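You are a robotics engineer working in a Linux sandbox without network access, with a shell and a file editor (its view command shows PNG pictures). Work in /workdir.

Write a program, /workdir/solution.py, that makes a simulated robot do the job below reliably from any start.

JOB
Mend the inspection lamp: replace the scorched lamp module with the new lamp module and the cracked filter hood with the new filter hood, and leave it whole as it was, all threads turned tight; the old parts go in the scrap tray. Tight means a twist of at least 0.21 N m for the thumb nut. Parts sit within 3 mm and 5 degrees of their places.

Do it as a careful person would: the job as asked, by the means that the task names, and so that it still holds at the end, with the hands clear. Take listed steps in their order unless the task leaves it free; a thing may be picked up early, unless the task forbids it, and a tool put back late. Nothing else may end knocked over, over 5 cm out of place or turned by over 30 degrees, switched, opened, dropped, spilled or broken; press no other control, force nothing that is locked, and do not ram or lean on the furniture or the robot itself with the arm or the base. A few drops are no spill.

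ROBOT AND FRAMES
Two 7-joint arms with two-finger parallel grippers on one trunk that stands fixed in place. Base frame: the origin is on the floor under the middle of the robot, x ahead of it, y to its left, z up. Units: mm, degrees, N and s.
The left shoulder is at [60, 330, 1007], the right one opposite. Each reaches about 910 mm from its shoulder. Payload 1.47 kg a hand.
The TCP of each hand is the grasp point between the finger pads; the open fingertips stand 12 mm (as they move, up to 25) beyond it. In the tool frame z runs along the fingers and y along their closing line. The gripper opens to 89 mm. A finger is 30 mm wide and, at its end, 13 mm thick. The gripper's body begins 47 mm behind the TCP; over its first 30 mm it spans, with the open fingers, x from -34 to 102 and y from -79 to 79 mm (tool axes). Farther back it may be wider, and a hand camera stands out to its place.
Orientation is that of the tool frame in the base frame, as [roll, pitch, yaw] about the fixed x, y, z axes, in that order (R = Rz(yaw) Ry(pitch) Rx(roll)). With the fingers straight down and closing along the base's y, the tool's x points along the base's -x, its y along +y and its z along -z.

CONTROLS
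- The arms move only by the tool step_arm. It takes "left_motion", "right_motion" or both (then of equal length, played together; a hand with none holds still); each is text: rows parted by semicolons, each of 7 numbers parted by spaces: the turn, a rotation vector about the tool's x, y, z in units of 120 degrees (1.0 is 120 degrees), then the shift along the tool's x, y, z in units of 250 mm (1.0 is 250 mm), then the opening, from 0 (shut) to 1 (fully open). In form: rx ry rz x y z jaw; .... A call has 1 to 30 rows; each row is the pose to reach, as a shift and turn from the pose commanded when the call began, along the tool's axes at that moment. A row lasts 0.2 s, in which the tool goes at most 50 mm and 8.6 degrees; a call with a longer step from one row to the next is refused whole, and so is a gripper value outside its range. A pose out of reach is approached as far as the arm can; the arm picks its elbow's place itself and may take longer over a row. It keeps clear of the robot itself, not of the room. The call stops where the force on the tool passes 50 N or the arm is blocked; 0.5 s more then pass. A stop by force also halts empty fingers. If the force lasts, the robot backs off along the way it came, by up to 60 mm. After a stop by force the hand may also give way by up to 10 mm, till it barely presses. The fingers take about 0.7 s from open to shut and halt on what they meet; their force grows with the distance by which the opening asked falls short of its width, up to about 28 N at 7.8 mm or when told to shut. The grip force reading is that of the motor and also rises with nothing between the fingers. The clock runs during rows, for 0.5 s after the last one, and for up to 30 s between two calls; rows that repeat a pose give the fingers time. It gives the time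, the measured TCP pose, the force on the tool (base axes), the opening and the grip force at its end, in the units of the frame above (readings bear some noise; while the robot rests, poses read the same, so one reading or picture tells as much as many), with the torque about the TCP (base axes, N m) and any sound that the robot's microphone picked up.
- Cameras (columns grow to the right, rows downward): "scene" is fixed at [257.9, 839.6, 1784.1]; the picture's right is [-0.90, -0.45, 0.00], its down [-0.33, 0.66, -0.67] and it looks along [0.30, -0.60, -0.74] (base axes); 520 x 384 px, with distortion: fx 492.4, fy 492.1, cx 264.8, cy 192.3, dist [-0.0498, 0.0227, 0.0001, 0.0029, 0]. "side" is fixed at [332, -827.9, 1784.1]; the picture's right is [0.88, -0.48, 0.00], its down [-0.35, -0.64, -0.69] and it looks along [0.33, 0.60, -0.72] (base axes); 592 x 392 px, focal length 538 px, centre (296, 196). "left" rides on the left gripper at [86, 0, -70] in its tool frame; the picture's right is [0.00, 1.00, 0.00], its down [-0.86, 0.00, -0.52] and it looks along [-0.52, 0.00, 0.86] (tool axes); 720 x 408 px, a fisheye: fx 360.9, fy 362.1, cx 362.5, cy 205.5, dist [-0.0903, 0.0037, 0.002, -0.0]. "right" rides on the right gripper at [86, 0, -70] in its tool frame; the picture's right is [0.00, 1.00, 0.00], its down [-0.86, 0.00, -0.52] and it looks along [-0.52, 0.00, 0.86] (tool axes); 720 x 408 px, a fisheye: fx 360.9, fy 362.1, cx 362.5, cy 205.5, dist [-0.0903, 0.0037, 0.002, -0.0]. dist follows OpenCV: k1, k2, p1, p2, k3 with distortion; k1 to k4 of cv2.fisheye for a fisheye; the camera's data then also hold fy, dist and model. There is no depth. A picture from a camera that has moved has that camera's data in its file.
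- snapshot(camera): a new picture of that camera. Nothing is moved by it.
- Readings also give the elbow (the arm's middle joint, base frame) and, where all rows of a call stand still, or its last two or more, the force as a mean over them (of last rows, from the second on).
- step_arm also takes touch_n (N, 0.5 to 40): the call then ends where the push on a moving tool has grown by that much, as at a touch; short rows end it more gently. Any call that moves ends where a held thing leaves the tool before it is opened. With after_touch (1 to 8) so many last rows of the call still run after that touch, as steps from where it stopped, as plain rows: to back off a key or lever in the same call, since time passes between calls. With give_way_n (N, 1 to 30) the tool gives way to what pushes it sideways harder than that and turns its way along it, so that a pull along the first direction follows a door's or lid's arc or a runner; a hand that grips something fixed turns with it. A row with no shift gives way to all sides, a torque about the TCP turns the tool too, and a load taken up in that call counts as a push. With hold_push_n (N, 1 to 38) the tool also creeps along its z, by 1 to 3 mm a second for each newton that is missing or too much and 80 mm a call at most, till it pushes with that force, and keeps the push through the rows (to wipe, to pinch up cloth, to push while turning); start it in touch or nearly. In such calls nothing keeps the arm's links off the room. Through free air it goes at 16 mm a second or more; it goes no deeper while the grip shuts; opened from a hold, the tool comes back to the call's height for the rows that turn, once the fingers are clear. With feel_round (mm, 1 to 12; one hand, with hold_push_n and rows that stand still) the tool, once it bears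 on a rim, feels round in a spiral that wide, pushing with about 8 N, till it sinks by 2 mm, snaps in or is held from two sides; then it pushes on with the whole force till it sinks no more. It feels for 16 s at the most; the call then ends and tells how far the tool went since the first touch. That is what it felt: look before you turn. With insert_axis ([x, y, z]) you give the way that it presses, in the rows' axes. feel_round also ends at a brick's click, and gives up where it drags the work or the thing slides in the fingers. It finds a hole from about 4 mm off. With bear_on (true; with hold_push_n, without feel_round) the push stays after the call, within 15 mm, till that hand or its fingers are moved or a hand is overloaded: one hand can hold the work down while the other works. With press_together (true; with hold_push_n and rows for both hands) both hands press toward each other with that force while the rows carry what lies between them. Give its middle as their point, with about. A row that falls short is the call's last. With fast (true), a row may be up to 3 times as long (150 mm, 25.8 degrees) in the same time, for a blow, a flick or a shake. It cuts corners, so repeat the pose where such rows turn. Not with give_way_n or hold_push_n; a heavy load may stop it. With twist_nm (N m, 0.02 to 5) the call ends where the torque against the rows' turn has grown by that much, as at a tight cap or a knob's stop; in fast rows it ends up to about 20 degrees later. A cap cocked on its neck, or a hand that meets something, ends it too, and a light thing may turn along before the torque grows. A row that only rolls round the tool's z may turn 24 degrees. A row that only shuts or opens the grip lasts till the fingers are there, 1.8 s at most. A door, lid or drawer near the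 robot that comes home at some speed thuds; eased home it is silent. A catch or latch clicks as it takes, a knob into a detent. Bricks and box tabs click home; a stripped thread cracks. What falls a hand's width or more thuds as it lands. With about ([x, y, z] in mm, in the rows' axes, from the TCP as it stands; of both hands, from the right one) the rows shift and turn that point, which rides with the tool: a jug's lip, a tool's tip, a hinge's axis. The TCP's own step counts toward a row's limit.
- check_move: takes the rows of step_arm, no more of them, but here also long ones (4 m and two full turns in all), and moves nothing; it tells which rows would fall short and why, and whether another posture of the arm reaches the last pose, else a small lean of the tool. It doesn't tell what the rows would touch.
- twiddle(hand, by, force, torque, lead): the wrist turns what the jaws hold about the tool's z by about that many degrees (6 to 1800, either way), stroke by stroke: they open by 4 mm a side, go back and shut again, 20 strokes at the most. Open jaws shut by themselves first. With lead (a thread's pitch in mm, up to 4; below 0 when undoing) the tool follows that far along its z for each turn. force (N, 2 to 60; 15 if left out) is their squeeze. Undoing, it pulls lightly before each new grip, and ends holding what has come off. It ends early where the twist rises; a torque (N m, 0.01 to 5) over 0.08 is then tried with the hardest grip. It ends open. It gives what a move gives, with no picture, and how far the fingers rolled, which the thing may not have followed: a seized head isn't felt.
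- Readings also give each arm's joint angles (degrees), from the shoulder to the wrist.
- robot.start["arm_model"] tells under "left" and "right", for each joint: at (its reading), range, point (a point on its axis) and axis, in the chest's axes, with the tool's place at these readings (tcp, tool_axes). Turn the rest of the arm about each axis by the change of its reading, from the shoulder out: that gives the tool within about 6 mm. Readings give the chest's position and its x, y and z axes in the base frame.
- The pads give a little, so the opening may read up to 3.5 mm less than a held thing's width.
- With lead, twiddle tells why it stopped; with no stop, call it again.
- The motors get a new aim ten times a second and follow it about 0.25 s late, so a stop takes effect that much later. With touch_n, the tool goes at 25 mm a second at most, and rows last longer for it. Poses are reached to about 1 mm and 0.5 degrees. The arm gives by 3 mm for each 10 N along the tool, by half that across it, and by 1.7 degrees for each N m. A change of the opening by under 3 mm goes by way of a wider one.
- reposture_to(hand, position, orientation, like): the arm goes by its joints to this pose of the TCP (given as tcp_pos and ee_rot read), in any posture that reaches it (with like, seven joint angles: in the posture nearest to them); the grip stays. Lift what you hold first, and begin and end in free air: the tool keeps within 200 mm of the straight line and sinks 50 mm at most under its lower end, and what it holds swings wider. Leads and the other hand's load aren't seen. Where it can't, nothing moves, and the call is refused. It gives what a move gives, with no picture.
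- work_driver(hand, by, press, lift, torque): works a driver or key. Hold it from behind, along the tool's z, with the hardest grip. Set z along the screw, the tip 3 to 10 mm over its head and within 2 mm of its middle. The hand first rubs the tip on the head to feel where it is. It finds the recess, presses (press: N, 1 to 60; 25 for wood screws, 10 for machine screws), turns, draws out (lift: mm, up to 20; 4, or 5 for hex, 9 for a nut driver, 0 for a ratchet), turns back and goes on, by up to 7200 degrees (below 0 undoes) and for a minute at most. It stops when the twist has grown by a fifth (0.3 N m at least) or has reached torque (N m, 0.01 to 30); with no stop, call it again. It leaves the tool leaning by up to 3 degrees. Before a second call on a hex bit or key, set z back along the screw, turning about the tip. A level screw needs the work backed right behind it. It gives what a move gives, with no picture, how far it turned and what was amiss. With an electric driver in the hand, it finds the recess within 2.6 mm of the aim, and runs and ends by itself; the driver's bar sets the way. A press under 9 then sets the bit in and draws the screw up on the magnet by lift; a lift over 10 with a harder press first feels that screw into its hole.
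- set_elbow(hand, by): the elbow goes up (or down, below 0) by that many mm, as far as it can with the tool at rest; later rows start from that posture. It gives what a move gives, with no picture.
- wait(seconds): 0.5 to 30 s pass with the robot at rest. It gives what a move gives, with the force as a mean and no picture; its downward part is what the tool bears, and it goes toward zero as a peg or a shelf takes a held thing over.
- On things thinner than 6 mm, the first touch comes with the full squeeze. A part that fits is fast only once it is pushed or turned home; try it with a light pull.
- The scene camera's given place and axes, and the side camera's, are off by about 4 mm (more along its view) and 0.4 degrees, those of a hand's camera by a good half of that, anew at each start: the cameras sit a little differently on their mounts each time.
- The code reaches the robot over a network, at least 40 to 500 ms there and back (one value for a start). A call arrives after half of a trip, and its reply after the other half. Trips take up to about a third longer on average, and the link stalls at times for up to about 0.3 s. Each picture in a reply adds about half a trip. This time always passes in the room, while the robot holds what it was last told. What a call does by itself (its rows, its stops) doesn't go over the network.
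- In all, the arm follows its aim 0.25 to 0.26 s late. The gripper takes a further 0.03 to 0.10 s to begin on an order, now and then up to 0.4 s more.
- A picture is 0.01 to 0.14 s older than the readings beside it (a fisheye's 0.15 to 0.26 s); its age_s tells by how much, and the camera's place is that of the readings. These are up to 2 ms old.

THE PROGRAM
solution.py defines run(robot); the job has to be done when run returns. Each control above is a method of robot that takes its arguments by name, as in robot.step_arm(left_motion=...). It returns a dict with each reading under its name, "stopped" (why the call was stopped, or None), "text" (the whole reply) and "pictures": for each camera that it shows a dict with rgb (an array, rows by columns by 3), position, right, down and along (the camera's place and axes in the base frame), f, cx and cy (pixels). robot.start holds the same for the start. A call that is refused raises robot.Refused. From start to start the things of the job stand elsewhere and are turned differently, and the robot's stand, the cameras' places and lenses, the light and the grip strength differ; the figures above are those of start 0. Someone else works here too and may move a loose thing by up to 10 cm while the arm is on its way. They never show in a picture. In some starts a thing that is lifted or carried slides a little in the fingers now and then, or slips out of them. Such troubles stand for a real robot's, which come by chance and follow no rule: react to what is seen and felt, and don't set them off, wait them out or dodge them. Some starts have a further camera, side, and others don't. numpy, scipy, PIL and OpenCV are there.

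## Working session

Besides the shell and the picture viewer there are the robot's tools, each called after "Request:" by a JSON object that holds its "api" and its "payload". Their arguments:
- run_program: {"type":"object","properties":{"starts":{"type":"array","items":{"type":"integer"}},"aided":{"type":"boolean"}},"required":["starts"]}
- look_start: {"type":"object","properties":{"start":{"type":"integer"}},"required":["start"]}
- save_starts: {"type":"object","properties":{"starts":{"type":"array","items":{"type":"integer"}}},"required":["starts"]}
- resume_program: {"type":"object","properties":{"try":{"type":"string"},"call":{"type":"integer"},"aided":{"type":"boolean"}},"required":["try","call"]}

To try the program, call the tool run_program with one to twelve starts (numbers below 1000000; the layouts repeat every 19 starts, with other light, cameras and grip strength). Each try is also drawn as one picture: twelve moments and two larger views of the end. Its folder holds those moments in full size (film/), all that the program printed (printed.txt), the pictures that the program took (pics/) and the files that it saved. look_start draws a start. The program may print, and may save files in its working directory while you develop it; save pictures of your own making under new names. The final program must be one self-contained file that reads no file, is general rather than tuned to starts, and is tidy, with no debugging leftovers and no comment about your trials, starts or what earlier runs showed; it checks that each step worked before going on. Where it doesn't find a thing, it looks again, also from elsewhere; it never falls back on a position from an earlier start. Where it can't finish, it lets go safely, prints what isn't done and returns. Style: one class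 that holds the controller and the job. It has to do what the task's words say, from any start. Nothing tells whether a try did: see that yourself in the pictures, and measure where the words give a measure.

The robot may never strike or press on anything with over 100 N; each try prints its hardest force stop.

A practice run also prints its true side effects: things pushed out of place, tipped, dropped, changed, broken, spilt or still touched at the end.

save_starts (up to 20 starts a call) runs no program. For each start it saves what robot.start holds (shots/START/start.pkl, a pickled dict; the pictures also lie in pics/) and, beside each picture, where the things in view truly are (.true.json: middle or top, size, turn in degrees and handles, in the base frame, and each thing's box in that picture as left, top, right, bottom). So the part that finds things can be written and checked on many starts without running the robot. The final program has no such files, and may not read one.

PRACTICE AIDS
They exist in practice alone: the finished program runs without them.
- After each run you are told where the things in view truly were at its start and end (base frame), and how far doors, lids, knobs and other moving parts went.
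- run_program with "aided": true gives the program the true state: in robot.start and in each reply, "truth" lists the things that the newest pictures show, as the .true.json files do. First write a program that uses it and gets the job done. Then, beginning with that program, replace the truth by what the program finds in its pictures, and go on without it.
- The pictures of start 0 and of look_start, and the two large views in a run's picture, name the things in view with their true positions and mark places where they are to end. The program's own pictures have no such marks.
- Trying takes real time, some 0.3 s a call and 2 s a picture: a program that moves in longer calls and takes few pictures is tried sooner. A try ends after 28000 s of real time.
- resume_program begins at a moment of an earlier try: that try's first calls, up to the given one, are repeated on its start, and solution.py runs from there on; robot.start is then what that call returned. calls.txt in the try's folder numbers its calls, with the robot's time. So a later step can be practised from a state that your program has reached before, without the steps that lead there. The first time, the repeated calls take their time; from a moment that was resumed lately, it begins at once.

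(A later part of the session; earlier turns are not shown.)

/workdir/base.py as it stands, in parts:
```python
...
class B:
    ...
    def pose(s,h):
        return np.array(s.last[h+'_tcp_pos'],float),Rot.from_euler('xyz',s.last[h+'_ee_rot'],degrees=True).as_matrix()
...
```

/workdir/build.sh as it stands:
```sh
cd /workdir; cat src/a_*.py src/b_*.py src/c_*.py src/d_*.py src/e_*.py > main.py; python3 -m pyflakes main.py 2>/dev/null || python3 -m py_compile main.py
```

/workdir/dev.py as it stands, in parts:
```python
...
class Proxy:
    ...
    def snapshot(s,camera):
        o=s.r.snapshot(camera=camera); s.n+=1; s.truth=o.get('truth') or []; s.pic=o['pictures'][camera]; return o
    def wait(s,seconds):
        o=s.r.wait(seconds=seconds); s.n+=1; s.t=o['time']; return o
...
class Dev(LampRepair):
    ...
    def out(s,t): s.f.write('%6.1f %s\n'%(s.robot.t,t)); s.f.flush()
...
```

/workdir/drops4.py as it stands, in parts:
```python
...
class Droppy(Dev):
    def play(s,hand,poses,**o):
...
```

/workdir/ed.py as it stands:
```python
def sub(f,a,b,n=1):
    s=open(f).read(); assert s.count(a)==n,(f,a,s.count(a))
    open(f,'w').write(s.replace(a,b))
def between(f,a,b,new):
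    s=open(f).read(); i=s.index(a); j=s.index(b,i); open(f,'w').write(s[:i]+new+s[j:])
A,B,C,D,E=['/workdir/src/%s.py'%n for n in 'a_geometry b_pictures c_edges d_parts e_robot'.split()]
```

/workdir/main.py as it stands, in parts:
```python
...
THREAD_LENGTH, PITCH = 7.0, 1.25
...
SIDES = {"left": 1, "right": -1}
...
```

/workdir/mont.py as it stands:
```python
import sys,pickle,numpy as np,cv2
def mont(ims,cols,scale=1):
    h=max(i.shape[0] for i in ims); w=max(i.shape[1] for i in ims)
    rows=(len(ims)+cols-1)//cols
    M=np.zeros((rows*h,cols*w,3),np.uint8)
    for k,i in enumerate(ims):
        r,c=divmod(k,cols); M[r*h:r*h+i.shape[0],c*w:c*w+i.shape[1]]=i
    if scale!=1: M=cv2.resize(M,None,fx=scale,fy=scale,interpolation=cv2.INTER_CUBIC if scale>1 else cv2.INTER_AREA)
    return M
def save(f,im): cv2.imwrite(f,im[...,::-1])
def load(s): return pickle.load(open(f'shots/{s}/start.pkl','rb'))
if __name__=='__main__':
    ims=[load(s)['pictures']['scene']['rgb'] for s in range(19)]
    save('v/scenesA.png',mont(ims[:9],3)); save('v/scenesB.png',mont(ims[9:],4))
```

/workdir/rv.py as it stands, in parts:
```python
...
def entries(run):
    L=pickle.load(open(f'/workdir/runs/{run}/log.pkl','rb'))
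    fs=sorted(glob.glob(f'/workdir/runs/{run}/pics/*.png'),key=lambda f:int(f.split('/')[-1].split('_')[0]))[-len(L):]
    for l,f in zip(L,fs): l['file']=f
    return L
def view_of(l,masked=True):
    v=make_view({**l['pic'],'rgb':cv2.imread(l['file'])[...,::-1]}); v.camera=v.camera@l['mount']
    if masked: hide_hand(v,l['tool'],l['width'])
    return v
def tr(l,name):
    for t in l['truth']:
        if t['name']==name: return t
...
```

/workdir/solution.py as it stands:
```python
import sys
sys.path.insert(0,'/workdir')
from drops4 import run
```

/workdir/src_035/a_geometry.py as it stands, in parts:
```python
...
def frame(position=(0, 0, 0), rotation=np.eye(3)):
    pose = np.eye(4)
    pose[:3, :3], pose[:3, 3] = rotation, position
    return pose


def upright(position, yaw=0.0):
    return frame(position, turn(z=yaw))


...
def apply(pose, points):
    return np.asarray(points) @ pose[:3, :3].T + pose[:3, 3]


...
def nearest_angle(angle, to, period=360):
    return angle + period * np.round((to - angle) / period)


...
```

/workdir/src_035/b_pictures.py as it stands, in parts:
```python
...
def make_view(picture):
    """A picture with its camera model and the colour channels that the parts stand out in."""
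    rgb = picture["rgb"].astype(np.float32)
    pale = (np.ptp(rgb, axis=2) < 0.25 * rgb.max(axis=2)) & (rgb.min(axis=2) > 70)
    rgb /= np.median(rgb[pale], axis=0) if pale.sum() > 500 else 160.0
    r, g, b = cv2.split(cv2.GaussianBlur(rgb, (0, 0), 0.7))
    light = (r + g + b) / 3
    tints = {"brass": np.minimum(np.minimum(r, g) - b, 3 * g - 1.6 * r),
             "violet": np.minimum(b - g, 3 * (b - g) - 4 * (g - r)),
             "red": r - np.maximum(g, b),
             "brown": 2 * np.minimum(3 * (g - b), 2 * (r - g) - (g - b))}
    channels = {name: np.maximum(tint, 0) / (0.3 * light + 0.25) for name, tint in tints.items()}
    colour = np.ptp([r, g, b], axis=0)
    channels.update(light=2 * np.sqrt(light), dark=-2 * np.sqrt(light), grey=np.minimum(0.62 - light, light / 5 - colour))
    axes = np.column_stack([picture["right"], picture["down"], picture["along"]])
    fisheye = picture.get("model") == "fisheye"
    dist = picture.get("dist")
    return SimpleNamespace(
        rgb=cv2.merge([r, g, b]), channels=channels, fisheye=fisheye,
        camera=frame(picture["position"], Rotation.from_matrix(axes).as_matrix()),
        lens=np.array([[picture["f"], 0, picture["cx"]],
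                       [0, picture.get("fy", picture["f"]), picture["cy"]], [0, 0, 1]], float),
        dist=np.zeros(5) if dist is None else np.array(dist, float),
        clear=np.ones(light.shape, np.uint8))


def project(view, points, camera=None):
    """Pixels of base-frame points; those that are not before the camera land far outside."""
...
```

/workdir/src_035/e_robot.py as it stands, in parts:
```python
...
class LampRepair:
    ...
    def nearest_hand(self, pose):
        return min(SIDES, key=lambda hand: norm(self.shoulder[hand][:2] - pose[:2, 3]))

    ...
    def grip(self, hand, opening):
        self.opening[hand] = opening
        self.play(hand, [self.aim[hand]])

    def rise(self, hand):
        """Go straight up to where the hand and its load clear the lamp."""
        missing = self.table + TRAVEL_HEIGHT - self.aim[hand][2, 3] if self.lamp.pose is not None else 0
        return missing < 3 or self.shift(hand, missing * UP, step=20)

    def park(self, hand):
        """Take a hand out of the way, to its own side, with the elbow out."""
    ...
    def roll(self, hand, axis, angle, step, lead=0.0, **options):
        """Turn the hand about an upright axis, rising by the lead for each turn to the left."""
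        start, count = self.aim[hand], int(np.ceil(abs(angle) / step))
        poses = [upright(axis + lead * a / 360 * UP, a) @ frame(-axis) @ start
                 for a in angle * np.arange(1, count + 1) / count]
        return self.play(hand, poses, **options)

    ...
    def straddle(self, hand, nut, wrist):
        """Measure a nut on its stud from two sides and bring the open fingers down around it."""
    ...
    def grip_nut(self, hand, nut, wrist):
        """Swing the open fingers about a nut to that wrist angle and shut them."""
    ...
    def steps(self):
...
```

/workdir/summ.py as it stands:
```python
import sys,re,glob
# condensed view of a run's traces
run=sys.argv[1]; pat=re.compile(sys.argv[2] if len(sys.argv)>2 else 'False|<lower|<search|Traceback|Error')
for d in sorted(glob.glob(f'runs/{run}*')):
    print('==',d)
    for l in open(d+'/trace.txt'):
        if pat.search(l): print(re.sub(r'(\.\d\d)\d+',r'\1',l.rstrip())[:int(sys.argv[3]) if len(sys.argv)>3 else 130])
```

```bash
cd /workdir && f(){ awk -v a=$2 -v b=$3 '$1>a && $1<b' runs/035_start$1/trace.txt | cut -c1-${4:-150}; }; f 13 505 545; python summ.py 035 'False|EXC' 120 | grep -v 'identify\|<fetch False\|examine' | head -50
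```

```text
 506.2    . 263 r n=1  z=813.0 w=63.5 F=[-0.8  0.2 -0.3] Mz=-0.01   q=[-120  -31  149  107   21   48  -72]
 507.9    . 264 r n=1  z=813.0 w=50.1 F=[ 1.  -1.2 -0.5] Mz=-0.02   q=[-120  -31  149  107   21   48  -72]
 507.9 <close_on True cracked hood at [530.5 -35.4 798.3] err [ 0.5 -0.4 -0.7] tilt 0/0 dyaw 0.1 
 507.9 >lift cracked hood
 510.6    . 265 r n=10 {'touch_n': 8} z=838.1 w=50.1 F=[-0.5  0.8 -0.2] Mz=0.01   q=[-119  -29  147  106   19   51  -71]
 511.9    . 266 r n=3  z=889.2 w=50.1 F=[-0.8 -0.2 -0.6] Mz=-0.01   q=[-116  -25  144  103   17   58  -69]
 513.1 <sits_well True cracked hood at [530.8 -36.  874.8] err [-0.2  0.  -0.2] tilt 0/0 dyaw 0.1 hold [ 0.7  0.3 25.2] 89 55] [0.89 55] [0.89 55] [0.
 513.1 <lift True cracked hood at [530.8 -36.  874.8] err [-0.2  0.  -0.2] tilt 0/0 dyaw 0.1 hold [ 0.7  0.3 25.2] 
 513.1 <fetch True cracked hood at [530.8 -36.  874.8] err [-0.2  0.  -0.2] tilt 0/0 dyaw 0.1 hold [ 0.7  0.3 25.2] 
 513.1 >measure scrap tray
 516.9    . 269 r n=12  z=898.7 w=50.1 F=[-0.2  0.1 -1.1] Mz=-0.01   q=[-143  -31  156   89   13   63 -174]
 519.8    . 272 r n=2  z=899.9 w=50.1 F=[-0.2 -0.3 -1. ] Mz=-0.01   q=[-137  -21  154  103   11   58 -172]
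 521.0 <track True scrap tray at [ 597.4 -274.1  751.8] err [ 0.4 -0.1 -0.2] tilt 0/0 89 55] [0.89 55] [0.58 44] [1.00 61] [1.00 61]
 521.0 <measure True scrap tray at [ 597.4 -274.1  751.8] err [ 0.4 -0.1 -0.2] tilt 0/0 
 523.1    . 275 r n=4  z=891.3 w=50.1 F=[-0.8 -0.2 -1.1] Mz=0.00  ['right hand out of reach, approached as far as the arm can: row 4 (row 4: joint 3, 
 526.5    . 276 r n=12  z=1056.0 w=50.1 F=[-0.1 -0.7 -0.6] Mz=0.02   q=[-146   46  142  130  -26   89 -144]
 528.1    . 277 reposture right [-106.7, 76.2, 135.4, 126.0, -48.7, 115.2, -115.3]
 529.7    . 278 r n=4  z=1001.7 w=50.1 F=[ 0.   0.  -0.2] Mz=0.00   q=[ -91   73  122  124  -56  105 -119]
 530.8    . 279 r n=1  z=1002.1 w=58.4 F=[-0.4 -0.1  0.7] Mz=-0.01  ['heard: thud'] q=[ -91   73  122  125  -57  105 -118]
 532.1    . 280 r n=1  z=1002.1 w=0.0 F=[ 0.8 -0.5  0. ] Mz=-0.03   q=[ -91   73  122  125  -57  105 -118]
 532.1 DROP
 534.5    . 281 r n=8  z=888.6 w=0.0 F=[-1.3  0.1  0. ] Mz=-0.01   q=[ -55   74   97  102  -73   92 -135]
 534.5 >search cracked hood
 536.9    . 282 r n=8  z=1070.3 w=88.9 F=[-0.2  0.  -0.3] Mz=0.03   q=[ -70   64  120  102  -56  109 -134]
 540.1    . 285 r n=4  z=1070.1 w=88.9 F=[ 0.   0.4 -0.4] Mz=-0.03   q=[ -55   57  114   99  -52  105 -124]
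 541.3 <track True lamp at [532.2 -35.8 781.8] err [ 2.2 -0.8 -0.2] tilt 0/0 dyaw -0.5 89 55] [0.58 44] [1.00 61] [1.00 61] [0.37 34]
 541.3 <identify True cracked hood at [ 423.9 -395.3  750.3] err [ 0.9 -0.3 -0.7] tilt 0/0 dyaw -0.4 9 67] [0.53 59] [1.00 140] [0.99 97] [0.98 97]
 541.3 <search None cracked hood at [ 423.9 -395.3  750.3] err [ 0.9 -0.3 -0.7] tilt 0/0 dyaw -0.4 
 541.3 >fetch cracked hood
 541.3  plan ('right', -168, array([ 0. ,  0. , 25.8]), array([0., 0.])) 0.0s
 541.3 >close_on cracked hood
== runs/035_start1
 379.6 EXC InterruptedError('the cracked hood has slipped out of the right hand')
 843.6 <close_on False thumb nut at [ 469.  -233.6  748.5] err [-0.   0.4 -0.5] tilt 0/0
 876.4 EXC InterruptedError('the thumb nut has slipped out of the right hand')
== runs/035_start13
 354.9 EXC InterruptedError('the thumb nut has slipped out of the right hand')
 414.8 <sits_well False thumb nut at [ 469.3 -134.   861.9] err [ 0.3 -0.   0.9] tilt 180/180 hold [-5.4  0.  19.4] 34 2
== runs/035_start4
 443.1 EXC InterruptedError('the scorched module has slipped out of the right hand')
 491.3 <sits_well False scorched module at [ 679.7 -292.9  865.7] err [-0.3  0.1 -0.3] tilt 180/0 hold [-0.4 -0.5 35.2] 
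 497.5 <sits_well False scorched module at [ 680.5 -293.1  769.8] err [-0.5 -0.1 -0.2] tilt 180/0 hold [-0.4 -0.5 35.2] 
 521.5 <track False new module at [737.  132.3 750.6] err [10.  71.3 -0.4] tilt 0/0  41] [0.46 41] [0.71 104] [0.71 105]
 530.3 <close_on False new module at [727.1  62.  750.6] err [ 0.1  1.  -0.4] tilt 0/0
 870.7 EXC InterruptedError('the thumb nut has slipped out of the right hand')
 931.5 <sits_well False thumb nut at [566.4 -15.9 860.6] err [1.4 0.1 0.6] tilt 180/180 hold [-5.8  0.  19.9] 40 48] [0.
1036.5 EXC InterruptedError('the thumb nut has slipped out of the right hand')
1086.1 <sits_well False thumb nut at [496.5 -10.5 860.4] err [ 0.5 -0.5  0.4] tilt 180/180 hold [ 5.7  0.  19.5] 31 36] 
== runs/035_start5
 499.9 EXC InterruptedError('the scorched module has slipped out of the right hand')
 725.2 EXC RuntimeError('the scorched module is nowhere to be seen')
== runs/035_start6
 997.3 EXC RuntimeError('the thumb nut is nowhere to be seen')
== runs/035_start9
 626.2 EXC InterruptedError('the thumb nut has slipped out of the left hand')
```

```bash
cd /workdir && cat > t.py <<'E'
from rv import *
L=entries('035_start9'); ims=[]
def rect(l,t,z):
    v=view_of(l,False); P=upright([*t['centre'][:2],z],t['yaw'])
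    xs,ys=np.meshgrid(np.arange(-125,125,.27),np.arange(-45,45,.27))
    pts=apply(P,np.stack([xs,ys,0*xs],-1).reshape(-1,3)); px=project(v,pts).reshape(*xs.shape,2).astype(np.float32)
    return cv2.remap(cv2.imread(l['file'])[...,::-1],px[...,0],px[...,1],cv2.INTER_CUBIC)
k=[k for k,l in enumerate(L) if l['tag'].endswith('close_on') and tr(l,'filter hood') and norm(l['tool'][:2,3]-tr(l,'filter hood')['centre'][:2])<40][0]
ims.append(rect(L[k],tr(L[k],'filter hood'),762))
k=[k for k,l in enumerate(L) if l['tag'].endswith('close_on') and tr(l,'cracked filter hood') and norm(l['tool'][:2,3]-tr(l,'cracked filter hood')['centre'][:2])<40][0]
ims.append(rect(L[k],tr(L[k],'cracked filter hood'),810))
k=[k for k,l in enumerate(L) if l['tag'].endswith('find_scorched')][0]
ims.append(rect(L[k],tr(L[k],'lamp housing'),788))
save('v/t.png',np.vstack(ims))
E
python t.py
```

```text
(no output)
```

View /workdir/v/t.png

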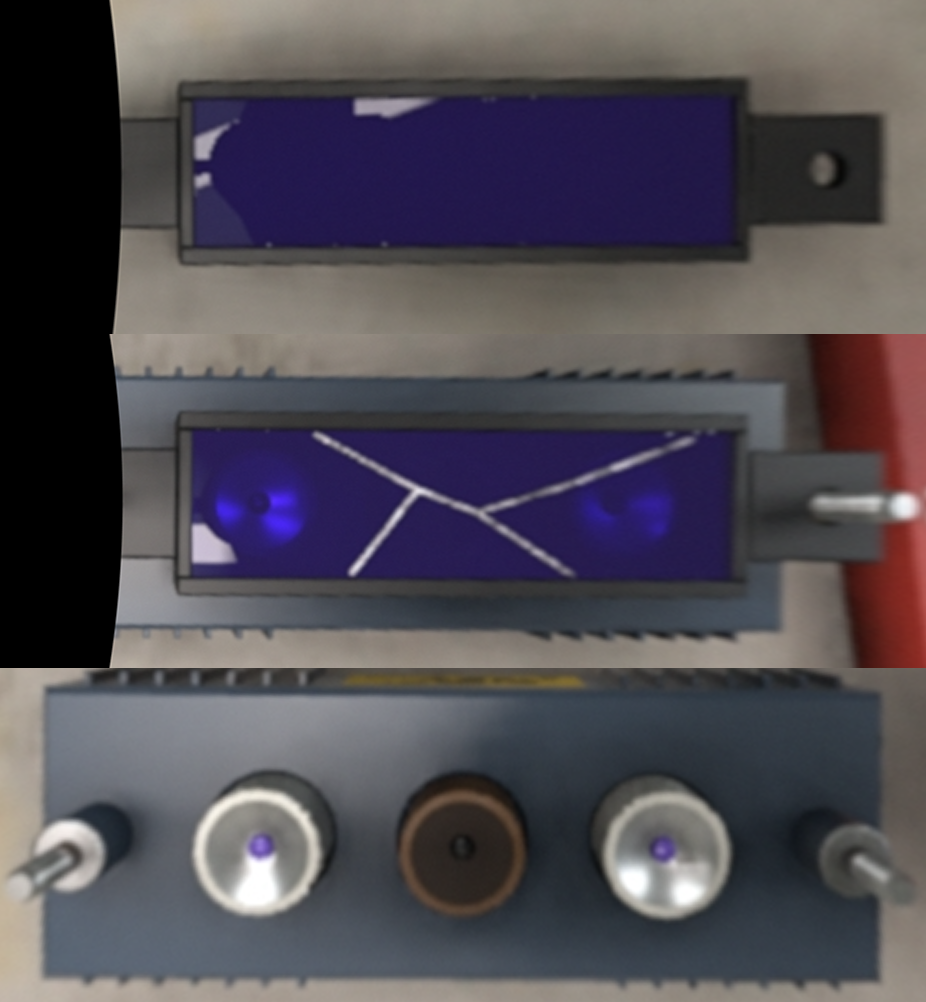

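```bash
cd /workdir && awk 'length>120{print FILENAME":"FNR": "length}' src/*.py; python -m pyflakes main.py 2>&1 | head; python - <<'E'
import ast,re
src=open('/workdir/main.py').read(); t=ast.parse(src)
names=[n.name for n in ast.walk(t) if isinstance(n,ast.FunctionDef)]+[x.id for n in t.body if isinstance(n,ast.Assign) for tg in n.targets for x in ast.walk(tg) if isinstance(x,ast.Name)]
print([n for n in names if len(re.findall(r'\b%s\b'%n,src))<2])
E
for l in $(awk 'length>120{print FILENAME":"FNR}' src/*.py); do sed -n "${l#*:}p" ${l%:*}; done; cat wrapper.py
```

```text
src/b_pictures.py:17: 122
src/e_robot.py:206: 123
src/e_robot.py:454: 121
python3.13: No module named pyflakes
['__init__']
    channels.update(light=2 * np.sqrt(light), dark=-2 * np.sqrt(light), grey=np.minimum(0.62 - light, light / 5 - colour))
        return [(channel, rows + np.pad(place, (0, 6))) for edges, place in pieces for channel, rows in edges(eye - place)]
        return np.hypot(np.maximum(np.hypot(along, across) - rounding, 0), np.maximum(points[:, 2] - top, 0)).min(axis=1)
import sys
sys.path.insert(0,'/workdir')
from dev import run
```

```bash
cd /workdir && cat > e1.py <<'E'
from ed import *
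sub(B,"""    colour = np.ptp([r, g, b], axis=0)
    channels.update(light=2 * np.sqrt(light), dark=-2 * np.sqrt(light), grey=np.minimum(0.62 - light, light / 5 - colour))
""","""    grey = np.minimum(0.62 - light, light / 5 - np.ptp([r, g, b], axis=0))
    channels.update(light=2 * np.sqrt(light), dark=-2 * np.sqrt(light), grey=grey)
""")
sub(E,"""        return [(channel, rows + np.pad(place, (0, 6))) for edges, place in pieces for channel, rows in edges(eye - place)]
""","""        return [(channel, rows + np.pad(place, (0, 6)))
                for edges, place in pieces for channel, rows in edges(eye - place)]
""")
sub(E,"""        return np.hypot(np.maximum(np.hypot(along, across) - rounding, 0), np.maximum(points[:, 2] - top, 0)).min(axis=1)
""","""        level = np.maximum(np.hypot(along, across) - rounding, 0)
        return np.hypot(level, np.maximum(points[:, 2] - top, 0)).min(axis=1)
""")
E
python e1.py && bash build.sh && python -c "import main" && cp wrapper.py solution.py && rm -rf src_035 && cp -r src src_036 && rm -rf runs/033* && df -h . | tail -1
```

```text
/dev/vda        252G  2.9G   79G   4% /
```

Request:
{"api": "run_program", "payload": {"starts": [19,20,25,27,28,30,36,37,41,42,45,50]}}

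```text
start 19: the program ran to its end; ended at 971 s after 582 calls; force stops 0; side effects: none; picture: runs/036_start19/film.png
truly, at the start (base frame, mm): filter hood middle [670.0, 299.0, 751.0], turned -38.0 degrees; lamp module middle [758.0, 116.0, 751.0], turned -51.0 degrees; thumb nut middle [680.0, 113.0, 819.0], turned -90.0 degrees; thumb nut middle [680.0, -83.0, 819.0], turned -90.0 degrees; cracked filter hood middle [680.0, 15.0, 799.0], turned -90.0 degrees; tray top [671.0, -258.0, 744.0], turned -83.0 degrees
truly, at the end (base frame, mm): filter hood middle [680.0, 16.0, 799.0], turned -90.0 degrees; lamp module middle [679.0, 15.0, 789.0], turned -6.0 degrees; thumb nut middle [679.0, 113.0, 819.0], turned -54.0 degrees; thumb nut middle [679.0, -83.0, 819.0], turned 120.0 degrees; scorched lamp module middle [665.0, -218.0, 755.0], turned -113.0 degrees; cracked filter hood middle [673.0, -272.0, 755.0], turned -173.0 degrees; tray top [671.0, -258.0, 744.0], turned -83.0 degrees; blue last forepart middle [646.0, 495.0, 751.0], turned -180.0 degrees
the thumb nut is not where it was
the lamp is mended
time 970.9

start 20: the program ran to its end; ended at 916 s after 521 calls; force stops 0; side effects: none; picture: runs/036_start20/film.png
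truly, at the start (base frame, mm): filter hood middle [666.0, 180.0, 751.0], turned 14.0 degrees; lamp module middle [560.0, 24.0, 751.0], turned -129.0 degrees; thumb nut middle [580.0, -37.0, 819.0], turned -90.0 degrees; thumb nut middle [580.0, -233.0, 819.0], turned -90.0 degrees; cracked filter hood middle [580.0, -135.0, 799.0], turned -90.0 degrees; tray top [601.0, -406.0, 744.0], turned -80.0 degrees; lamp housing middle [580.0, -135.0, 782.0], turned -90.0 degrees; scrap tray middle [601.0, -406.0, 752.0], turned -80.0 degrees; blue last forepart middle [546.0, 345.0, 751.0], turned -180.0 degrees
truly, at the end (base frame, mm): filter hood middle [580.0, -136.0, 799.0], turned 90.0 degrees; lamp module middle [579.0, -136.0, 789.0], turned -105.0 degrees; thumb nut middle [579.0, -38.0, 819.0], turned 133.0 degrees; thumb nut middle [579.0, -234.0, 819.0], turned -124.0 degrees; scorched lamp module middle [607.0, -443.0, 755.0], turned -110.0 degrees; cracked filter hood middle [598.0, -388.0, 755.0], turned -170.0 degrees; tray top [601.0, -406.0, 744.0], turned -80.0 degrees; blue last forepart middle [546.0, 345.0, 751.0], turned -180.0 degrees; scrap tray middle [601.0, -406.0, 752.0], turned -80.0 degrees
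the lamp is mended
time 915.9

start 25: the program ran to its end; ended at 1099 s after 612 calls; force stops 0; side effects: none; picture: runs/036_start25/film.png
truly, at the start (base frame, mm): filter hood middle [644.0, 123.0, 751.0], turned 6.0 degrees; lamp module middle [513.0, 224.0, 751.0], turned -140.0 degrees; thumb nut middle [630.0, 13.0, 819.0], turned -90.0 degrees; thumb nut middle [630.0, -183.0, 819.0], turned -90.0 degrees; cracked filter hood middle [630.0, -85.0, 799.0], turned -90.0 degrees; tray top [645.0, -355.0, 744.0], turned -92.0 degrees; blue last forepart middle [596.0, 395.0, 751.0], turned -180.0 degrees; lamp housing middle [630.0, -85.0, 782.0], turned -90.0 degrees; scrap tray middle [645.0, -355.0, 752.0], turned -92.0 degrees
truly, at the end (base frame, mm): filter hood middle [630.0, -84.0, 799.0], turned 90.0 degrees; lamp module middle [630.0, -85.0, 789.0], turned 175.0 degrees; thumb nut middle [630.0, 13.0, 819.0], turned 134.0 degrees; thumb nut middle [630.0, -183.0, 819.0], turned 134.0 degrees; scorched lamp module middle [647.0, -315.0, 755.0], turned -118.0 degrees; cracked filter hood middle [644.0, -372.0, 755.0], turned 178.0 degrees; tray top [645.0, -355.0, 744.0], turned -92.0 degrees; blue last forepart middle [596.0, 395.0, 751.0], turned -180.0 degrees; green last forepart middle [602.0, 570.0, 751.0], turned -180.0 degrees; yellow last heel middle [679.0, 485.0, 774.0], turned -180.0 degrees; scrap tray middle [645.0, -355.0, 752.0], turned -92.0 degrees
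the thumb nut has slipped out of the left hand
the lamp is mended
time 1098.4

start 27: the program ran to its end; ended at 940 s after 533 calls; force stops 0; side effects: none; picture: runs/036_start27/film.png
truly, at the start (base frame, mm): filter hood middle [437.0, 227.0, 751.0], turned -11.0 degrees; lamp module middle [605.0, -85.0, 751.0], turned 65.0 degrees; thumb nut middle [480.0, 13.0, 819.0], turned -90.0 degrees; thumb nut middle [480.0, -183.0, 819.0], turned -90.0 degrees; cracked filter hood middle [480.0, -85.0, 799.0], turned -90.0 degrees; tray top [505.0, -323.0, 744.0], turned -82.0 degrees; lamp housing middle [480.0, -85.0, 782.0], turned -90.0 degrees; scrap tray middle [505.0, -323.0, 752.0], turned -82.0 degrees; blue last forepart middle [446.0, 395.0, 751.0], turned -180.0 degrees; orange instep block middle [605.0, 395.0, 763.0], turned -180.0 degrees; lamp leaflet middle [812.0, -120.0, 873.0], turned -102.0 degrees; yellow last heel middle [529.0, 485.0, 774.0], turned -180.0 degrees
truly, at the end (base frame, mm): filter hood middle [480.0, -85.0, 799.0], turned -90.0 degrees; lamp module middle [480.0, -85.0, 789.0], turned 8.0 degrees; thumb nut middle [479.0, 13.0, 819.0], turned -77.0 degrees; thumb nut middle [480.0, -183.0, 819.0], turned 166.0 degrees; scorched lamp module middle [499.0, -287.0, 755.0], turned 67.0 degrees; cracked filter hood middle [507.0, -339.0, 755.0], turned -172.0 degrees; tray top [505.0, -323.0, 744.0], turned -82.0 degrees; blue last forepart middle [446.0, 395.0, 751.0], turned -180.0 degrees; yellow last heel middle [529.0, 485.0, 774.0], turned -180.0 degrees; green last forepart middle [452.0, 570.0, 751.0], turned -180.0 degrees; scrap tray middle [505.0, -323.0, 752.0], turned -82.0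 degrees; yellow instep block middle [609.0, 480.0, 763.0], turned -180.0 degrees; orange instep block middle [605.0, 395.0, 763.0], turned -180.0 degrees; orange last heel middle [636.0, 570.0, 774.0], turned -180.0 degrees
the lamp is mended
time 940.1

start 28: the program ran to its end; ended at 969 s after 567 calls; force stops 0; side effects: none; picture: runs/036_start28/film.png
truly, at the start (base frame, mm): filter hood middle [648.0, 262.0, 751.0], turned 111.0 degrees; lamp module middle [443.0, 111.0, 751.0], turned -23.0 degrees; thumb nut middle [530.0, 63.0, 819.0], turned -90.0 degrees; thumb nut middle [530.0, -133.0, 819.0], turned -90.0 degrees; cracked filter hood middle [530.0, -35.0, 799.0], turned -90.0 degrees; tray top [526.0, -290.0, 744.0], turned -98.0 degrees; scrap tray middle [526.0, -290.0, 752.0], turned -98.0 degrees; blue last forepart middle [496.0, 445.0, 751.0], turned -180.0 degrees; lamp housing middle [530.0, -35.0, 782.0], turned -90.0 degrees; orange instep block middle [655.0, 445.0, 763.0], turned -180.0 degrees; yellow last heel middle [579.0, 535.0, 774.0], turned -180.0 degrees; yellow instep block middle [659.0, 530.0, 763.0], turned -180.0 degrees
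truly, at the end (base frame, mm): filter hood middle [531.0, -35.0, 799.0], turned 90.0 degrees; lamp module middle [530.0, -35.0, 789.0], turned -68.0 degrees; thumb nut middle [530.0, 63.0, 819.0], turned -77.0 degrees; thumb nut middle [531.0, -133.0, 819.0], turned 89.0 degrees; scorched lamp module middle [592.0, -258.0, 755.0], turned -124.0 degrees; cracked filter hood middle [524.0, -306.0, 755.0], turned -8.0 degrees; tray top [526.0, -290.0, 744.0], turned -98.0 degrees; blue last forepart middle [496.0, 445.0, 751.0], turned -180.0 degrees; yellow last heel middle [579.0, 535.0, 774.0], turned -180.0 degrees; green last forepart middle [501.0, 620.0, 751.0], turned -180.0 degrees; scrap tray middle [526.0, -290.0, 752.0], turned -98.0 degrees; orange instep block middle [655.0, 445.0, 763.0], turned -180.0 degrees; yellow instep block middle [659.0, 530.0, 763.0], turned -180.0 degrees
the thumb nut is not where it was
the lamp is mended
time 968.6

start 30: the program ran to its end; ended at 907 s after 527 calls; force stops 0; side effects: none; picture: runs/036_start30/film.png
truly, at the start (base frame, mm): filter hood middle [482.0, 167.0, 751.0], turned -16.0 degrees; lamp module middle [648.0, -126.0, 751.0], turned -123.0 degrees; thumb nut middle [530.0, 63.0, 819.0], turned -90.0 degrees; thumb nut middle [530.0, -133.0, 819.0], turned -90.0 degrees; cracked filter hood middle [530.0, -35.0, 799.0], turned -90.0 degrees; tray top [538.0, -285.0, 744.0], turned -76.0 degrees; scrap tray middle [538.0, -285.0, 752.0], turned -76.0 degrees; lamp housing middle [530.0, -35.0, 782.0], turned -90.0 degrees; blue last forepart middle [496.0, 445.0, 751.0], turned -180.0 degrees
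truly, at the end (base frame, mm): filter hood middle [530.0, -35.0, 799.0], turned -89.0 degrees; lamp module middle [530.0, -35.0, 789.0], turned -137.0 degrees; thumb nut middle [529.0, 63.0, 819.0], turned -92.0 degrees; thumb nut middle [531.0, -133.0, 819.0], turned 150.0 degrees; scorched lamp module middle [470.0, -259.0, 755.0], turned -106.0 degrees; cracked filter hood middle [543.0, -300.0, 755.0], turned -166.0 degrees; tray top [538.0, -285.0, 744.0], turned -76.0 degrees; blue last forepart middle [496.0, 445.0, 751.0], turned -180.0 degrees; yellow last heel middle [579.0, 535.0, 774.0], turned -180.0 degrees; scrap tray middle [538.0, -285.0, 752.0], turned -76.0 degrees; orange instep block middle [655.0, 445.0, 763.0], turned -180.0 degrees; yellow instep block middle [659.0, 530.0, 763.0], turned -180.0 degrees
the lamp is mended
time 907.2

start 36: the program ran to its end; ended at 1234 s after 609 calls; force stops 0; side effects: none; picture: runs/036_start36/film.png
truly, at the start (base frame, mm): filter hood middle [622.0, 290.0, 751.0], turned 77.0 degrees; lamp module middle [676.0, -43.0, 751.0], turned -82.0 degrees; thumb nut middle [580.0, 113.0, 819.0], turned -90.0 degrees; thumb nut middle [580.0, -83.0, 819.0], turned -90.0 degrees; cracked filter hood middle [580.0, 15.0, 799.0], turned -90.0 degrees; tray top [554.0, -202.0, 744.0], turned -93.0 degrees; scrap tray middle [554.0, -202.0, 752.0], turned -93.0 degrees; lamp housing middle [580.0, 15.0, 782.0], turned -90.0 degrees
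truly, at the end (base frame, mm): filter hood middle [580.0, 15.0, 799.0], turned 90.0 degrees; lamp module middle [579.0, 15.0, 789.0], turned -36.0 degrees; thumb nut middle [579.0, 113.0, 819.0], turned 12.0 degrees; thumb nut middle [579.0, -83.0, 819.0], turned 147.0 degrees; scorched lamp module middle [496.0, -159.0, 755.0], turned -123.0 degrees; cracked filter hood middle [552.0, -217.0, 755.0], turned -3.0 degrees; tray top [554.0, -202.0, 744.0], turned -93.0 degrees; blue last forepart middle [546.0, 495.0, 751.0], turned -180.0 degrees; yellow last heel middle [629.0, 585.0, 774.0], turned 180.0 degrees; green last forepart middle [552.0, 670.0, 751.0], turned 180.0 degrees; scrap tray middle [554.0, -202.0, 752.0], turned -93.0 degrees
the lamp is mended
time 1233.8

start 37: the program ran to its end; ended at 935 s after 558 calls; force stops 0; side effects: none; picture: runs/036_start37/film.png
truly, at the start (base frame, mm): filter hood middle [517.0, 180.0, 751.0], turned -129.0 degrees; lamp module middle [437.0, -188.0, 751.0], turned 71.0 degrees; thumb nut middle [530.0, 13.0, 819.0], turned -90.0 degrees; thumb nut middle [530.0, -183.0, 819.0], turned -90.0 degrees; cracked filter hood middle [530.0, -85.0, 799.0], turned -90.0 degrees; tray top [585.0, -332.0, 744.0], turned -102.0 degrees; lamp housing middle [530.0, -85.0, 782.0], turned -90.0 degrees; lamp leaflet middle [757.0, 46.0, 873.0], turned -99.0 degrees; blue last forepart middle [496.0, 395.0, 751.0], turned -180.0 degrees; scrap tray middle [585.0, -332.0, 752.0], turned -102.0 degrees; orange instep block middle [655.0, 395.0, 763.0], turned -180.0 degrees
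truly, at the end (base frame, mm): filter hood middle [530.0, -84.0, 799.0], turned -90.0 degrees; lamp module middle [530.0, -85.0, 790.0], turned 41.0 degrees; thumb nut middle [530.0, 13.0, 819.0], turned -108.0 degrees; thumb nut middle [530.0, -183.0, 819.0], turned 118.0 degrees; scorched lamp module middle [577.0, -369.0, 755.0], turned -132.0 degrees; cracked filter hood middle [588.0, -317.0, 755.0], turned -12.0 degrees; tray top [585.0, -332.0, 744.0], turned -102.0 degrees; blue last forepart middle [496.0, 395.0, 751.0], turned -180.0 degrees; green last forepart middle [502.0, 570.0, 751.0], turned -180.0 degrees; yellow last heel middle [579.0, 485.0, 774.0], turned -180.0 degrees; scrap tray middle [585.0, -332.0, 752.0], turned -102.0 degrees; yellow instep block middle [659.0, 480.0, 763.0], turned -180.0 degrees; orange instep block middle [655.0, 395.0, 763.0], turned -180.0 degrees
the lamp is mended
time 934.7

start 41: the program ran to its end; ended at 1023 s after 567 calls; force stops 0; side effects: none; picture: runs/036_start41/film.png
truly, at the start (base frame, mm): filter hood middle [521.0, 349.0, 751.0], turned 6.0 degrees; lamp module middle [432.0, 0.0, 751.0], turned -176.0 degrees; thumb nut middle [530.0, 113.0, 819.0], turned -90.0 degrees; thumb nut middle [530.0, -83.0, 819.0], turned -90.0 degrees; cracked filter hood middle [530.0, 15.0, 799.0], turned -90.0 degrees; tray top [552.0, -243.0, 744.0], turned -76.0 degrees; scrap tray middle [552.0, -243.0, 752.0], turned -76.0 degrees; lamp housing middle [530.0, 15.0, 782.0], turned -90.0 degrees; blue last forepart middle [496.0, 495.0, 751.0], turned -180.0 degrees
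truly, at the end (base frame, mm): filter hood middle [530.0, 15.0, 799.0], turned -90.0 degrees; lamp module middle [529.0, 15.0, 789.0], turned -131.0 degrees; thumb nut middle [529.0, 113.0, 819.0], turned -93.0 degrees; thumb nut middle [530.0, -83.0, 819.0], turned 148.0 degrees; scorched lamp module middle [561.0, -280.0, 755.0], turned -106.0 degrees; cracked filter hood middle [546.0, -226.0, 755.0], turned -166.0 degrees; tray top [552.0, -243.0, 744.0], turned -76.0 degrees; blue last forepart middle [496.0, 495.0, 751.0], turned -180.0 degrees; yellow last heel middle [579.0, 585.0, 774.0], turned -180.0 degrees; green last forepart middle [501.0, 670.0, 751.0], turned -180.0 degrees; scrap tray middle [552.0, -243.0, 752.0], turned -76.0 degrees; orange instep block middle [655.0, 495.0, 763.0], turned -180.0 degrees
the lamp is mended
time 1022.9

start 42: the program ran to its end; ended at 915 s after 541 calls; force stops 0; side effects: none; picture: runs/036_start42/film.png
truly, at the start (base frame, mm): filter hood middle [591.0, 325.0, 751.0], turned -6.0 degrees; lamp module middle [737.0, 132.0, 751.0], turned -85.0 degrees; thumb nut middle [630.0, 113.0, 819.0], turned -90.0 degrees; thumb nut middle [630.0, -83.0, 819.0], turned -90.0 degrees; cracked filter hood middle [630.0, 15.0, 799.0], turned -90.0 degrees; tray top [680.0, -254.0, 744.0], turned -90.0 degrees; lamp housing middle [630.0, 15.0, 782.0], turned -90.0 degrees; scrap tray middle [680.0, -254.0, 752.0], turned -90.0 degrees
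truly, at the end (base frame, mm): filter hood middle [630.0, 16.0, 799.0], turned -90.0 degrees; lamp module middle [630.0, 16.0, 789.0], turned -79.0 degrees; thumb nut middle [629.0, 114.0, 819.0], turned 25.0 degrees; thumb nut middle [630.0, -82.0, 819.0], turned 133.0 degrees; scorched lamp module middle [681.0, -213.0, 755.0], turned -120.0 degrees; cracked filter hood middle [682.0, -268.0, 755.0], turned -180.0 degrees; tray top [680.0, -254.0, 744.0], turned -90.0 degrees; blue last forepart middle [596.0, 495.0, 751.0], turned -180.0 degrees
the new hood has slipped out of the left hand
the lamp is mended
time 914.9

start 45: the program ran to its end; ended at 969 s after 578 calls; force stops 0; side effects: none; picture: runs/036_start45/film.png
truly, at the start (base frame, mm): filter hood middle [784.0, 84.0, 751.0], turned 91.0 degrees; lamp module middle [599.0, 135.0, 751.0], turned -178.0 degrees; thumb nut middle [680.0, 13.0, 819.0], turned -90.0 degrees; thumb nut middle [680.0, -183.0, 819.0], turned -90.0 degrees; cracked filter hood middle [680.0, -85.0, 799.0], turned -90.0 degrees; tray top [700.0, -346.0, 744.0], turned -102.0 degrees; lamp housing middle [680.0, -85.0, 782.0], turned -90.0 degrees
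truly, at the end (base frame, mm): filter hood middle [680.0, -85.0, 799.0], turned 89.0 degrees; lamp module middle [680.0, -85.0, 789.0], turned 134.0 degrees; thumb nut middle [681.0, 13.0, 819.0], turned -79.0 degrees; thumb nut middle [679.0, -183.0, 819.0], turned 136.0 degrees; scorched lamp module middle [692.0, -380.0, 755.0], turned -132.0 degrees; cracked filter hood middle [705.0, -331.0, 755.0], turned -12.0 degrees; tray top [700.0, -346.0, 744.0], turned -102.0 degrees; blue last forepart middle [646.0, 395.0, 751.0], turned -180.0 degrees
the cracked hood has slipped out of the right hand
the lamp is mended
time 969.2

start 50: the program ran to its end; ended at 954 s after 558 calls; force stops 0; side effects: none; picture: runs/036_start50/film.png
truly, at the start (base frame, mm): filter hood middle [659.0, 194.0, 751.0], turned -171.0 degrees; lamp module middle [732.0, -3.0, 751.0], turned 153.0 degrees; thumb nut middle [630.0, 63.0, 819.0], turned -90.0 degrees; thumb nut middle [630.0, -133.0, 819.0], turned -90.0 degrees; cracked filter hood middle [630.0, -35.0, 799.0], turned -90.0 degrees; tray top [671.0, -285.0, 744.0], turned -84.0 degrees; lamp housing middle [630.0, -35.0, 782.0], turned -90.0 degrees; scrap tray middle [671.0, -285.0, 752.0], turned -84.0 degrees; blue last forepart middle [596.0, 445.0, 751.0], turned -180.0 degrees
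truly, at the end (base frame, mm): filter hood middle [630.0, -35.0, 799.0], turned -91.0 degrees; lamp module middle [630.0, -35.0, 789.0], turned -13.0 degrees; thumb nut middle [631.0, 63.0, 819.0], turned -79.0 degrees; thumb nut middle [629.0, -133.0, 819.0], turned 120.0 degrees; scorched lamp module middle [675.0, -323.0, 755.0], turned -114.0 degrees; cracked filter hood middle [670.0, -268.0, 755.0], turned -174.0 degrees; tray top [671.0, -285.0, 744.0], turned -84.0 degrees; blue last forepart middle [596.0, 445.0, 751.0], turned -180.0 degrees; green last forepart middle [601.0, 620.0, 751.0], turned -180.0 degrees; yellow last heel middle [679.0, 535.0, 774.0], turned -180.0 degrees
the lamp is mended
time 954.4
```

```bash
cd /workdir; for d in runs/036*; do echo -n "${d#runs/036_}: "; grep -E "twist_nm': 0\.2" $d/trace.txt | sed -E "s/.*twist_nm': (0\.2[0-9]?)[0-9]*\}.*Mz=(-?[0-9.]+) (.{0,9}).*/\1:\2:\3/" | tr '\n' '|'; echo; done; grep -E "twist_nm': 0\.2" runs/036_start19/trace.txt | head -1 | cut -c1-420; grep -v ' \. ' runs/036_start36/trace.txt | grep -E 'take_nut_off|screw_down|press_in|find_scorched|set_over|calibrate|search|inspect' | cut -c1-60 | awk '{printf "%s %s %s | ",$1,$2,$3}'
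```

```text
start19: 0.28:-0.11:stopped i|0.28:-0.09:stopped i|
start20: 0.28:-0.08:stopped i|0.28:-0.12:stopped i|
start25: 0.28:-0.09:stopped i|0.28:-0.06:stopped i|
start27: 0.28:-0.16:stopped i|0.28:0.03:stopped i|
start28: 0.28:-0.10:stopped i|0.28:-0.01:stopped i|
start30: 0.28:0.03:stopped i|0.28:0.00:stopped i|
start36: 0.28:-0.12:stopped i|0.28:-0.13:stopped i|
start37: 0.28:-0.12:stopped i|0.28:-0.09:stopped i|
start41: 0.28:0.00:stopped i|0.28:-0.05:stopped i|
start42: 0.28:0.05:stopped i|0.28:-0.04:stopped i|
start45: 0.28:-0.01:stopped i|0.28:-0.14:stopped i|
start50: 0.28:-0.03:stopped i|0.28:-0.06:stopped i|
 773.0    . 467 l n=20 {'twist_nm': 0.28} z=837.8 w=28.0 F=[-0.5  0.6 -0.1] Mz=-0.11 stopped in row 11 (left hand): the torque grew by the amount asked; the commanded pose is now the measured one  q=[-16  63  64  71 -55  77 -10]
8.6 >calibrate right | 60.9 <calibrate lamp | 60.9 >calibrate left | 117.7 <calibrate lamp | 117.7 >take_nut_off thumb | 255.9 <take_nut_off None | 255.9 >take_nut_off thumb | 408.8 <take_nut_off None | 465.7 >find_scorched  | 476.7 <find_scorched None | 738.4 >press_in new | 755.3 <press_in True | 797.2 >set_over_studs new | 815.0 <set_over_studs True | 868.5 >screw_down thumb | 1005.1 <screw_down True | 1065.3 >screw_down thumb | 1207.0 <screw_down True | 1207.0 >inspect  | 1229.7 <inspect None | 
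```

```bash
cd /workdir && cat > tight.py <<'E'
# dev check: after the job, at which steady torque does each nut begin to turn further?
import sys; sys.path.insert(0,'/workdir')
from dev import *
def run(robot):
    s=Dev(robot)
    for name,f in s.steps()[:-1]: f()
    for nut in s.nuts:
        hand=s.nearest_hand(nut.pose); s.straddle(hand,nut,165); s.grip_nut(hand,nut,165)
        def read():
            m=np.mean([s.robot.wait(1.0)[hand+'_moment'][2] for _ in range(5)]); s.robot.snapshot(hand)
            t=min((t for t in s.robot.truth if t['name']=='thumb nut'),key=lambda t:norm(t['centre'][:2]-nut.pose[:2,3]))
            return m,t['yaw']
        m0,y0=read(); out=[]; start=s.aim[hand]; axis=nut.pose[:3,3]
        for k in range(1,11):
            s.play(hand,[upright(axis,-0.5*k)@frame(-axis)@start]*2); m,y=read()
            out.append('%.2f/%+d'%(m-m0,nearest_angle(y-y0,0)))
        print(' '.join(out)); s.grip(hand,42); s.rise(hand)
    for h in SIDES: s.park(h)
E
printf "import sys\nsys.path.insert(0,'/workdir')\nfrom tight import run\n" > solution.py
```

```text
(no output)
```

Request:
{"api": "run_program", "payload": {"starts": [27,30,42], "aided": true}}

```text
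start 27: the program ran to its end; ended at 1196 s after 705 calls; force stops 0; side effects: none; picture: runs/037_start27/film.png
truly, at the start (base frame, mm): filter hood middle [437.0, 227.0, 751.0], turned -11.0 degrees; lamp module middle [605.0, -85.0, 751.0], turned 65.0 degrees; thumb nut middle [480.0, 13.0, 819.0], turned -90.0 degrees; thumb nut middle [480.0, -183.0, 819.0], turned -90.0 degrees; cracked filter hood middle [480.0, -85.0, 799.0], turned -90.0 degrees; tray top [505.0, -323.0, 744.0], turned -82.0 degrees; lamp housing middle [480.0, -85.0, 782.0], turned -90.0 degrees; scrap tray middle [505.0, -323.0, 752.0], turned -82.0 degrees; blue last forepart middle [446.0, 395.0, 751.0], turned -180.0 degrees; orange instep block middle [605.0, 395.0, 763.0], turned -180.0 degrees; lamp leaflet middle [812.0, -120.0, 873.0], turned -102.0 degrees; yellow last heel middle [529.0, 485.0, 774.0], turned -180.0 degrees
truly, at the end (base frame, mm): filter hood middle [480.0, -84.0, 799.0], turned -90.0 degrees; lamp module middle [479.0, -85.0, 789.0], turned 6.0 degrees; thumb nut middle [480.0, 13.0, 819.0], turned -83.0 degrees; thumb nut middle [479.0, -183.0, 819.0], turned 160.0 degrees; scorched lamp module middle [500.0, -286.0, 755.0], turned 67.0 degrees; cracked filter hood middle [506.0, -339.0, 755.0], turned -172.0 degrees; tray top [505.0, -323.0, 744.0], turned -82.0 degrees; blue last forepart middle [446.0, 395.0, 751.0], turned -180.0 degrees; yellow last heel middle [529.0, 485.0, 774.0], turned -180.0 degrees; green last forepart middle [452.0, 570.0, 751.0], turned -180.0 degrees; scrap tray middle [505.0, -323.0, 752.0], turned -82.0 degrees; yellow instep block middle [609.0, 480.0, 763.0], turned -180.0 degrees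; orange instep block middle [605.0, 395.0, 763.0], turned -180.0 degrees; orange last heel middle [636.0, 570.0, 774.0], turned -180.0 degrees
-0.04/+0 -0.05/-1 -0.04/-1 -0.03/-1 -0.05/-2 -0.02/-2 0.00/-2 -0.02/-3 -0.07/-3 -0.02/-3
0.01/+0 0.05/-1 -0.00/-1 0.04/-2 0.02/-2 0.05/-3 -0.01/-3 0.07/-4 0.02/-4 0.01/-4

start 30: the program ran to its end; ended at 1129 s after 689 calls; force stops 0; side effects: none; picture: runs/037_start30/film.png
truly, at the start (base frame, mm): filter hood middle [482.0, 167.0, 751.0], turned -16.0 degrees; lamp module middle [648.0, -126.0, 751.0], turned -123.0 degrees; thumb nut middle [530.0, 63.0, 819.0], turned -90.0 degrees; thumb nut middle [530.0, -133.0, 819.0], turned -90.0 degrees; cracked filter hood middle [530.0, -35.0, 799.0], turned -90.0 degrees; tray top [538.0, -285.0, 744.0], turned -76.0 degrees; scrap tray middle [538.0, -285.0, 752.0], turned -76.0 degrees; lamp housing middle [530.0, -35.0, 782.0], turned -90.0 degrees; blue last forepart middle [496.0, 445.0, 751.0], turned -180.0 degrees
truly, at the end (base frame, mm): filter hood middle [531.0, -34.0, 799.0], turned -89.0 degrees; lamp module middle [531.0, -35.0, 789.0], turned -138.0 degrees; thumb nut middle [530.0, 63.0, 819.0], turned -98.0 degrees; thumb nut middle [531.0, -133.0, 819.0], turned 149.0 degrees; scorched lamp module middle [471.0, -259.0, 755.0], turned -107.0 degrees; cracked filter hood middle [543.0, -300.0, 755.0], turned -166.0 degrees; tray top [538.0, -285.0, 744.0], turned -76.0 degrees; blue last forepart middle [496.0, 445.0, 751.0], turned -180.0 degrees; yellow last heel middle [579.0, 535.0, 774.0], turned -180.0 degrees; green last forepart middle [501.0, 620.0, 751.0], turned -180.0 degrees; scrap tray middle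 [538.0, -285.0, 752.0], turned -76.0 degrees; orange instep block middle [655.0, 445.0, 763.0], turned -180.0 degrees
0.00/+0 0.05/+0 0.01/+0 0.02/+1 0.05/+1 0.02/+1 -0.02/+1 0.02/+1 -0.01/+1 0.01/+1
0.07/+0 0.09/+0 0.07/+0 0.07/+0 0.08/-1 0.08/-1 0.06/-1 0.06/-1 0.08/-1 0.08/-1

start 42: the program ran to its end; ended at 1128 s after 719 calls; force stops 0; side effects: none; picture: runs/037_start42/film.png
truly, at the start (base frame, mm): filter hood middle [591.0, 325.0, 751.0], turned -6.0 degrees; lamp module middle [737.0, 132.0, 751.0], turned -85.0 degrees; thumb nut middle [630.0, 113.0, 819.0], turned -90.0 degrees; thumb nut middle [630.0, -83.0, 819.0], turned -90.0 degrees; cracked filter hood middle [630.0, 15.0, 799.0], turned -90.0 degrees; tray top [680.0, -254.0, 744.0], turned -90.0 degrees; lamp housing middle [630.0, 15.0, 782.0], turned -90.0 degrees; scrap tray middle [680.0, -254.0, 752.0], turned -90.0 degrees
truly, at the end (base frame, mm): filter hood middle [628.0, 15.0, 799.0], turned -90.0 degrees; lamp module middle [629.0, 15.0, 789.0], turned -79.0 degrees; thumb nut middle [629.0, 113.0, 819.0], turned -68.0 degrees; thumb nut middle [629.0, -83.0, 819.0], turned 127.0 degrees; scorched lamp module middle [680.0, -213.0, 755.0], turned -120.0 degrees; cracked filter hood middle [681.0, -269.0, 755.0], turned -180.0 degrees; tray top [680.0, -254.0, 744.0], turned -90.0 degrees; blue last forepart middle [596.0, 495.0, 751.0], turned -180.0 degrees
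0.04/+0 0.09/-1 0.04/-1 0.02/-2 0.05/-2 0.05/-3 0.01/-3 0.08/-4 0.04/-4 0.07/-4
0.03/+0 0.07/+0 0.05/-1 0.05/-1 0.02/-1 0.05/-2 0.04/-2 0.03/-3 0.04/-3 0.04/-4
```

```bash
cd /workdir && cat > tight.py <<'E'
# dev check: after the job, how much twist does each nut hold?
import sys; sys.path.insert(0,'/workdir')
from dev import *
def run(robot):
    s=Dev(robot)
    for name,f in s.steps()[:-1]: f()
    for nut in s.nuts:
        hand=s.nearest_hand(nut.pose); s.straddle(hand,nut,165); axis=nut.pose[:3,3]
        def read():
            s.robot.wait(0.5); s.robot.snapshot(hand)
            return min((t for t in s.robot.truth if t['name']=='thumb nut'),key=lambda t:norm(t['centre'][:2]-nut.pose[:2,3]))['yaw']
        y0=read(); s.grip_nut(hand,nut,165); out=['grip %+d'%nearest_angle(read()-y0,0)]
        def go(angle,tw):
            o={'twist_nm':tw} if tw else {}
            r=s.roll(hand,axis,angle,2,PITCH,**o); out.append('%s%s:%s %+d'%('undo' if angle>0 else 'do',tw or '','free' if r else 'STOP',nearest_angle(read()-y0,0)))
        go(30,0.21); go(36,0)
        for tw in (0.1,0.15,0.21,0.28,0.34): go(-56 if tw==0.1 else -24,tw)
        print(', '.join(out)); s.grip(hand,42); s.rise(hand)
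    for h in SIDES: s.park(h)
E
```

```text
(no output)
```

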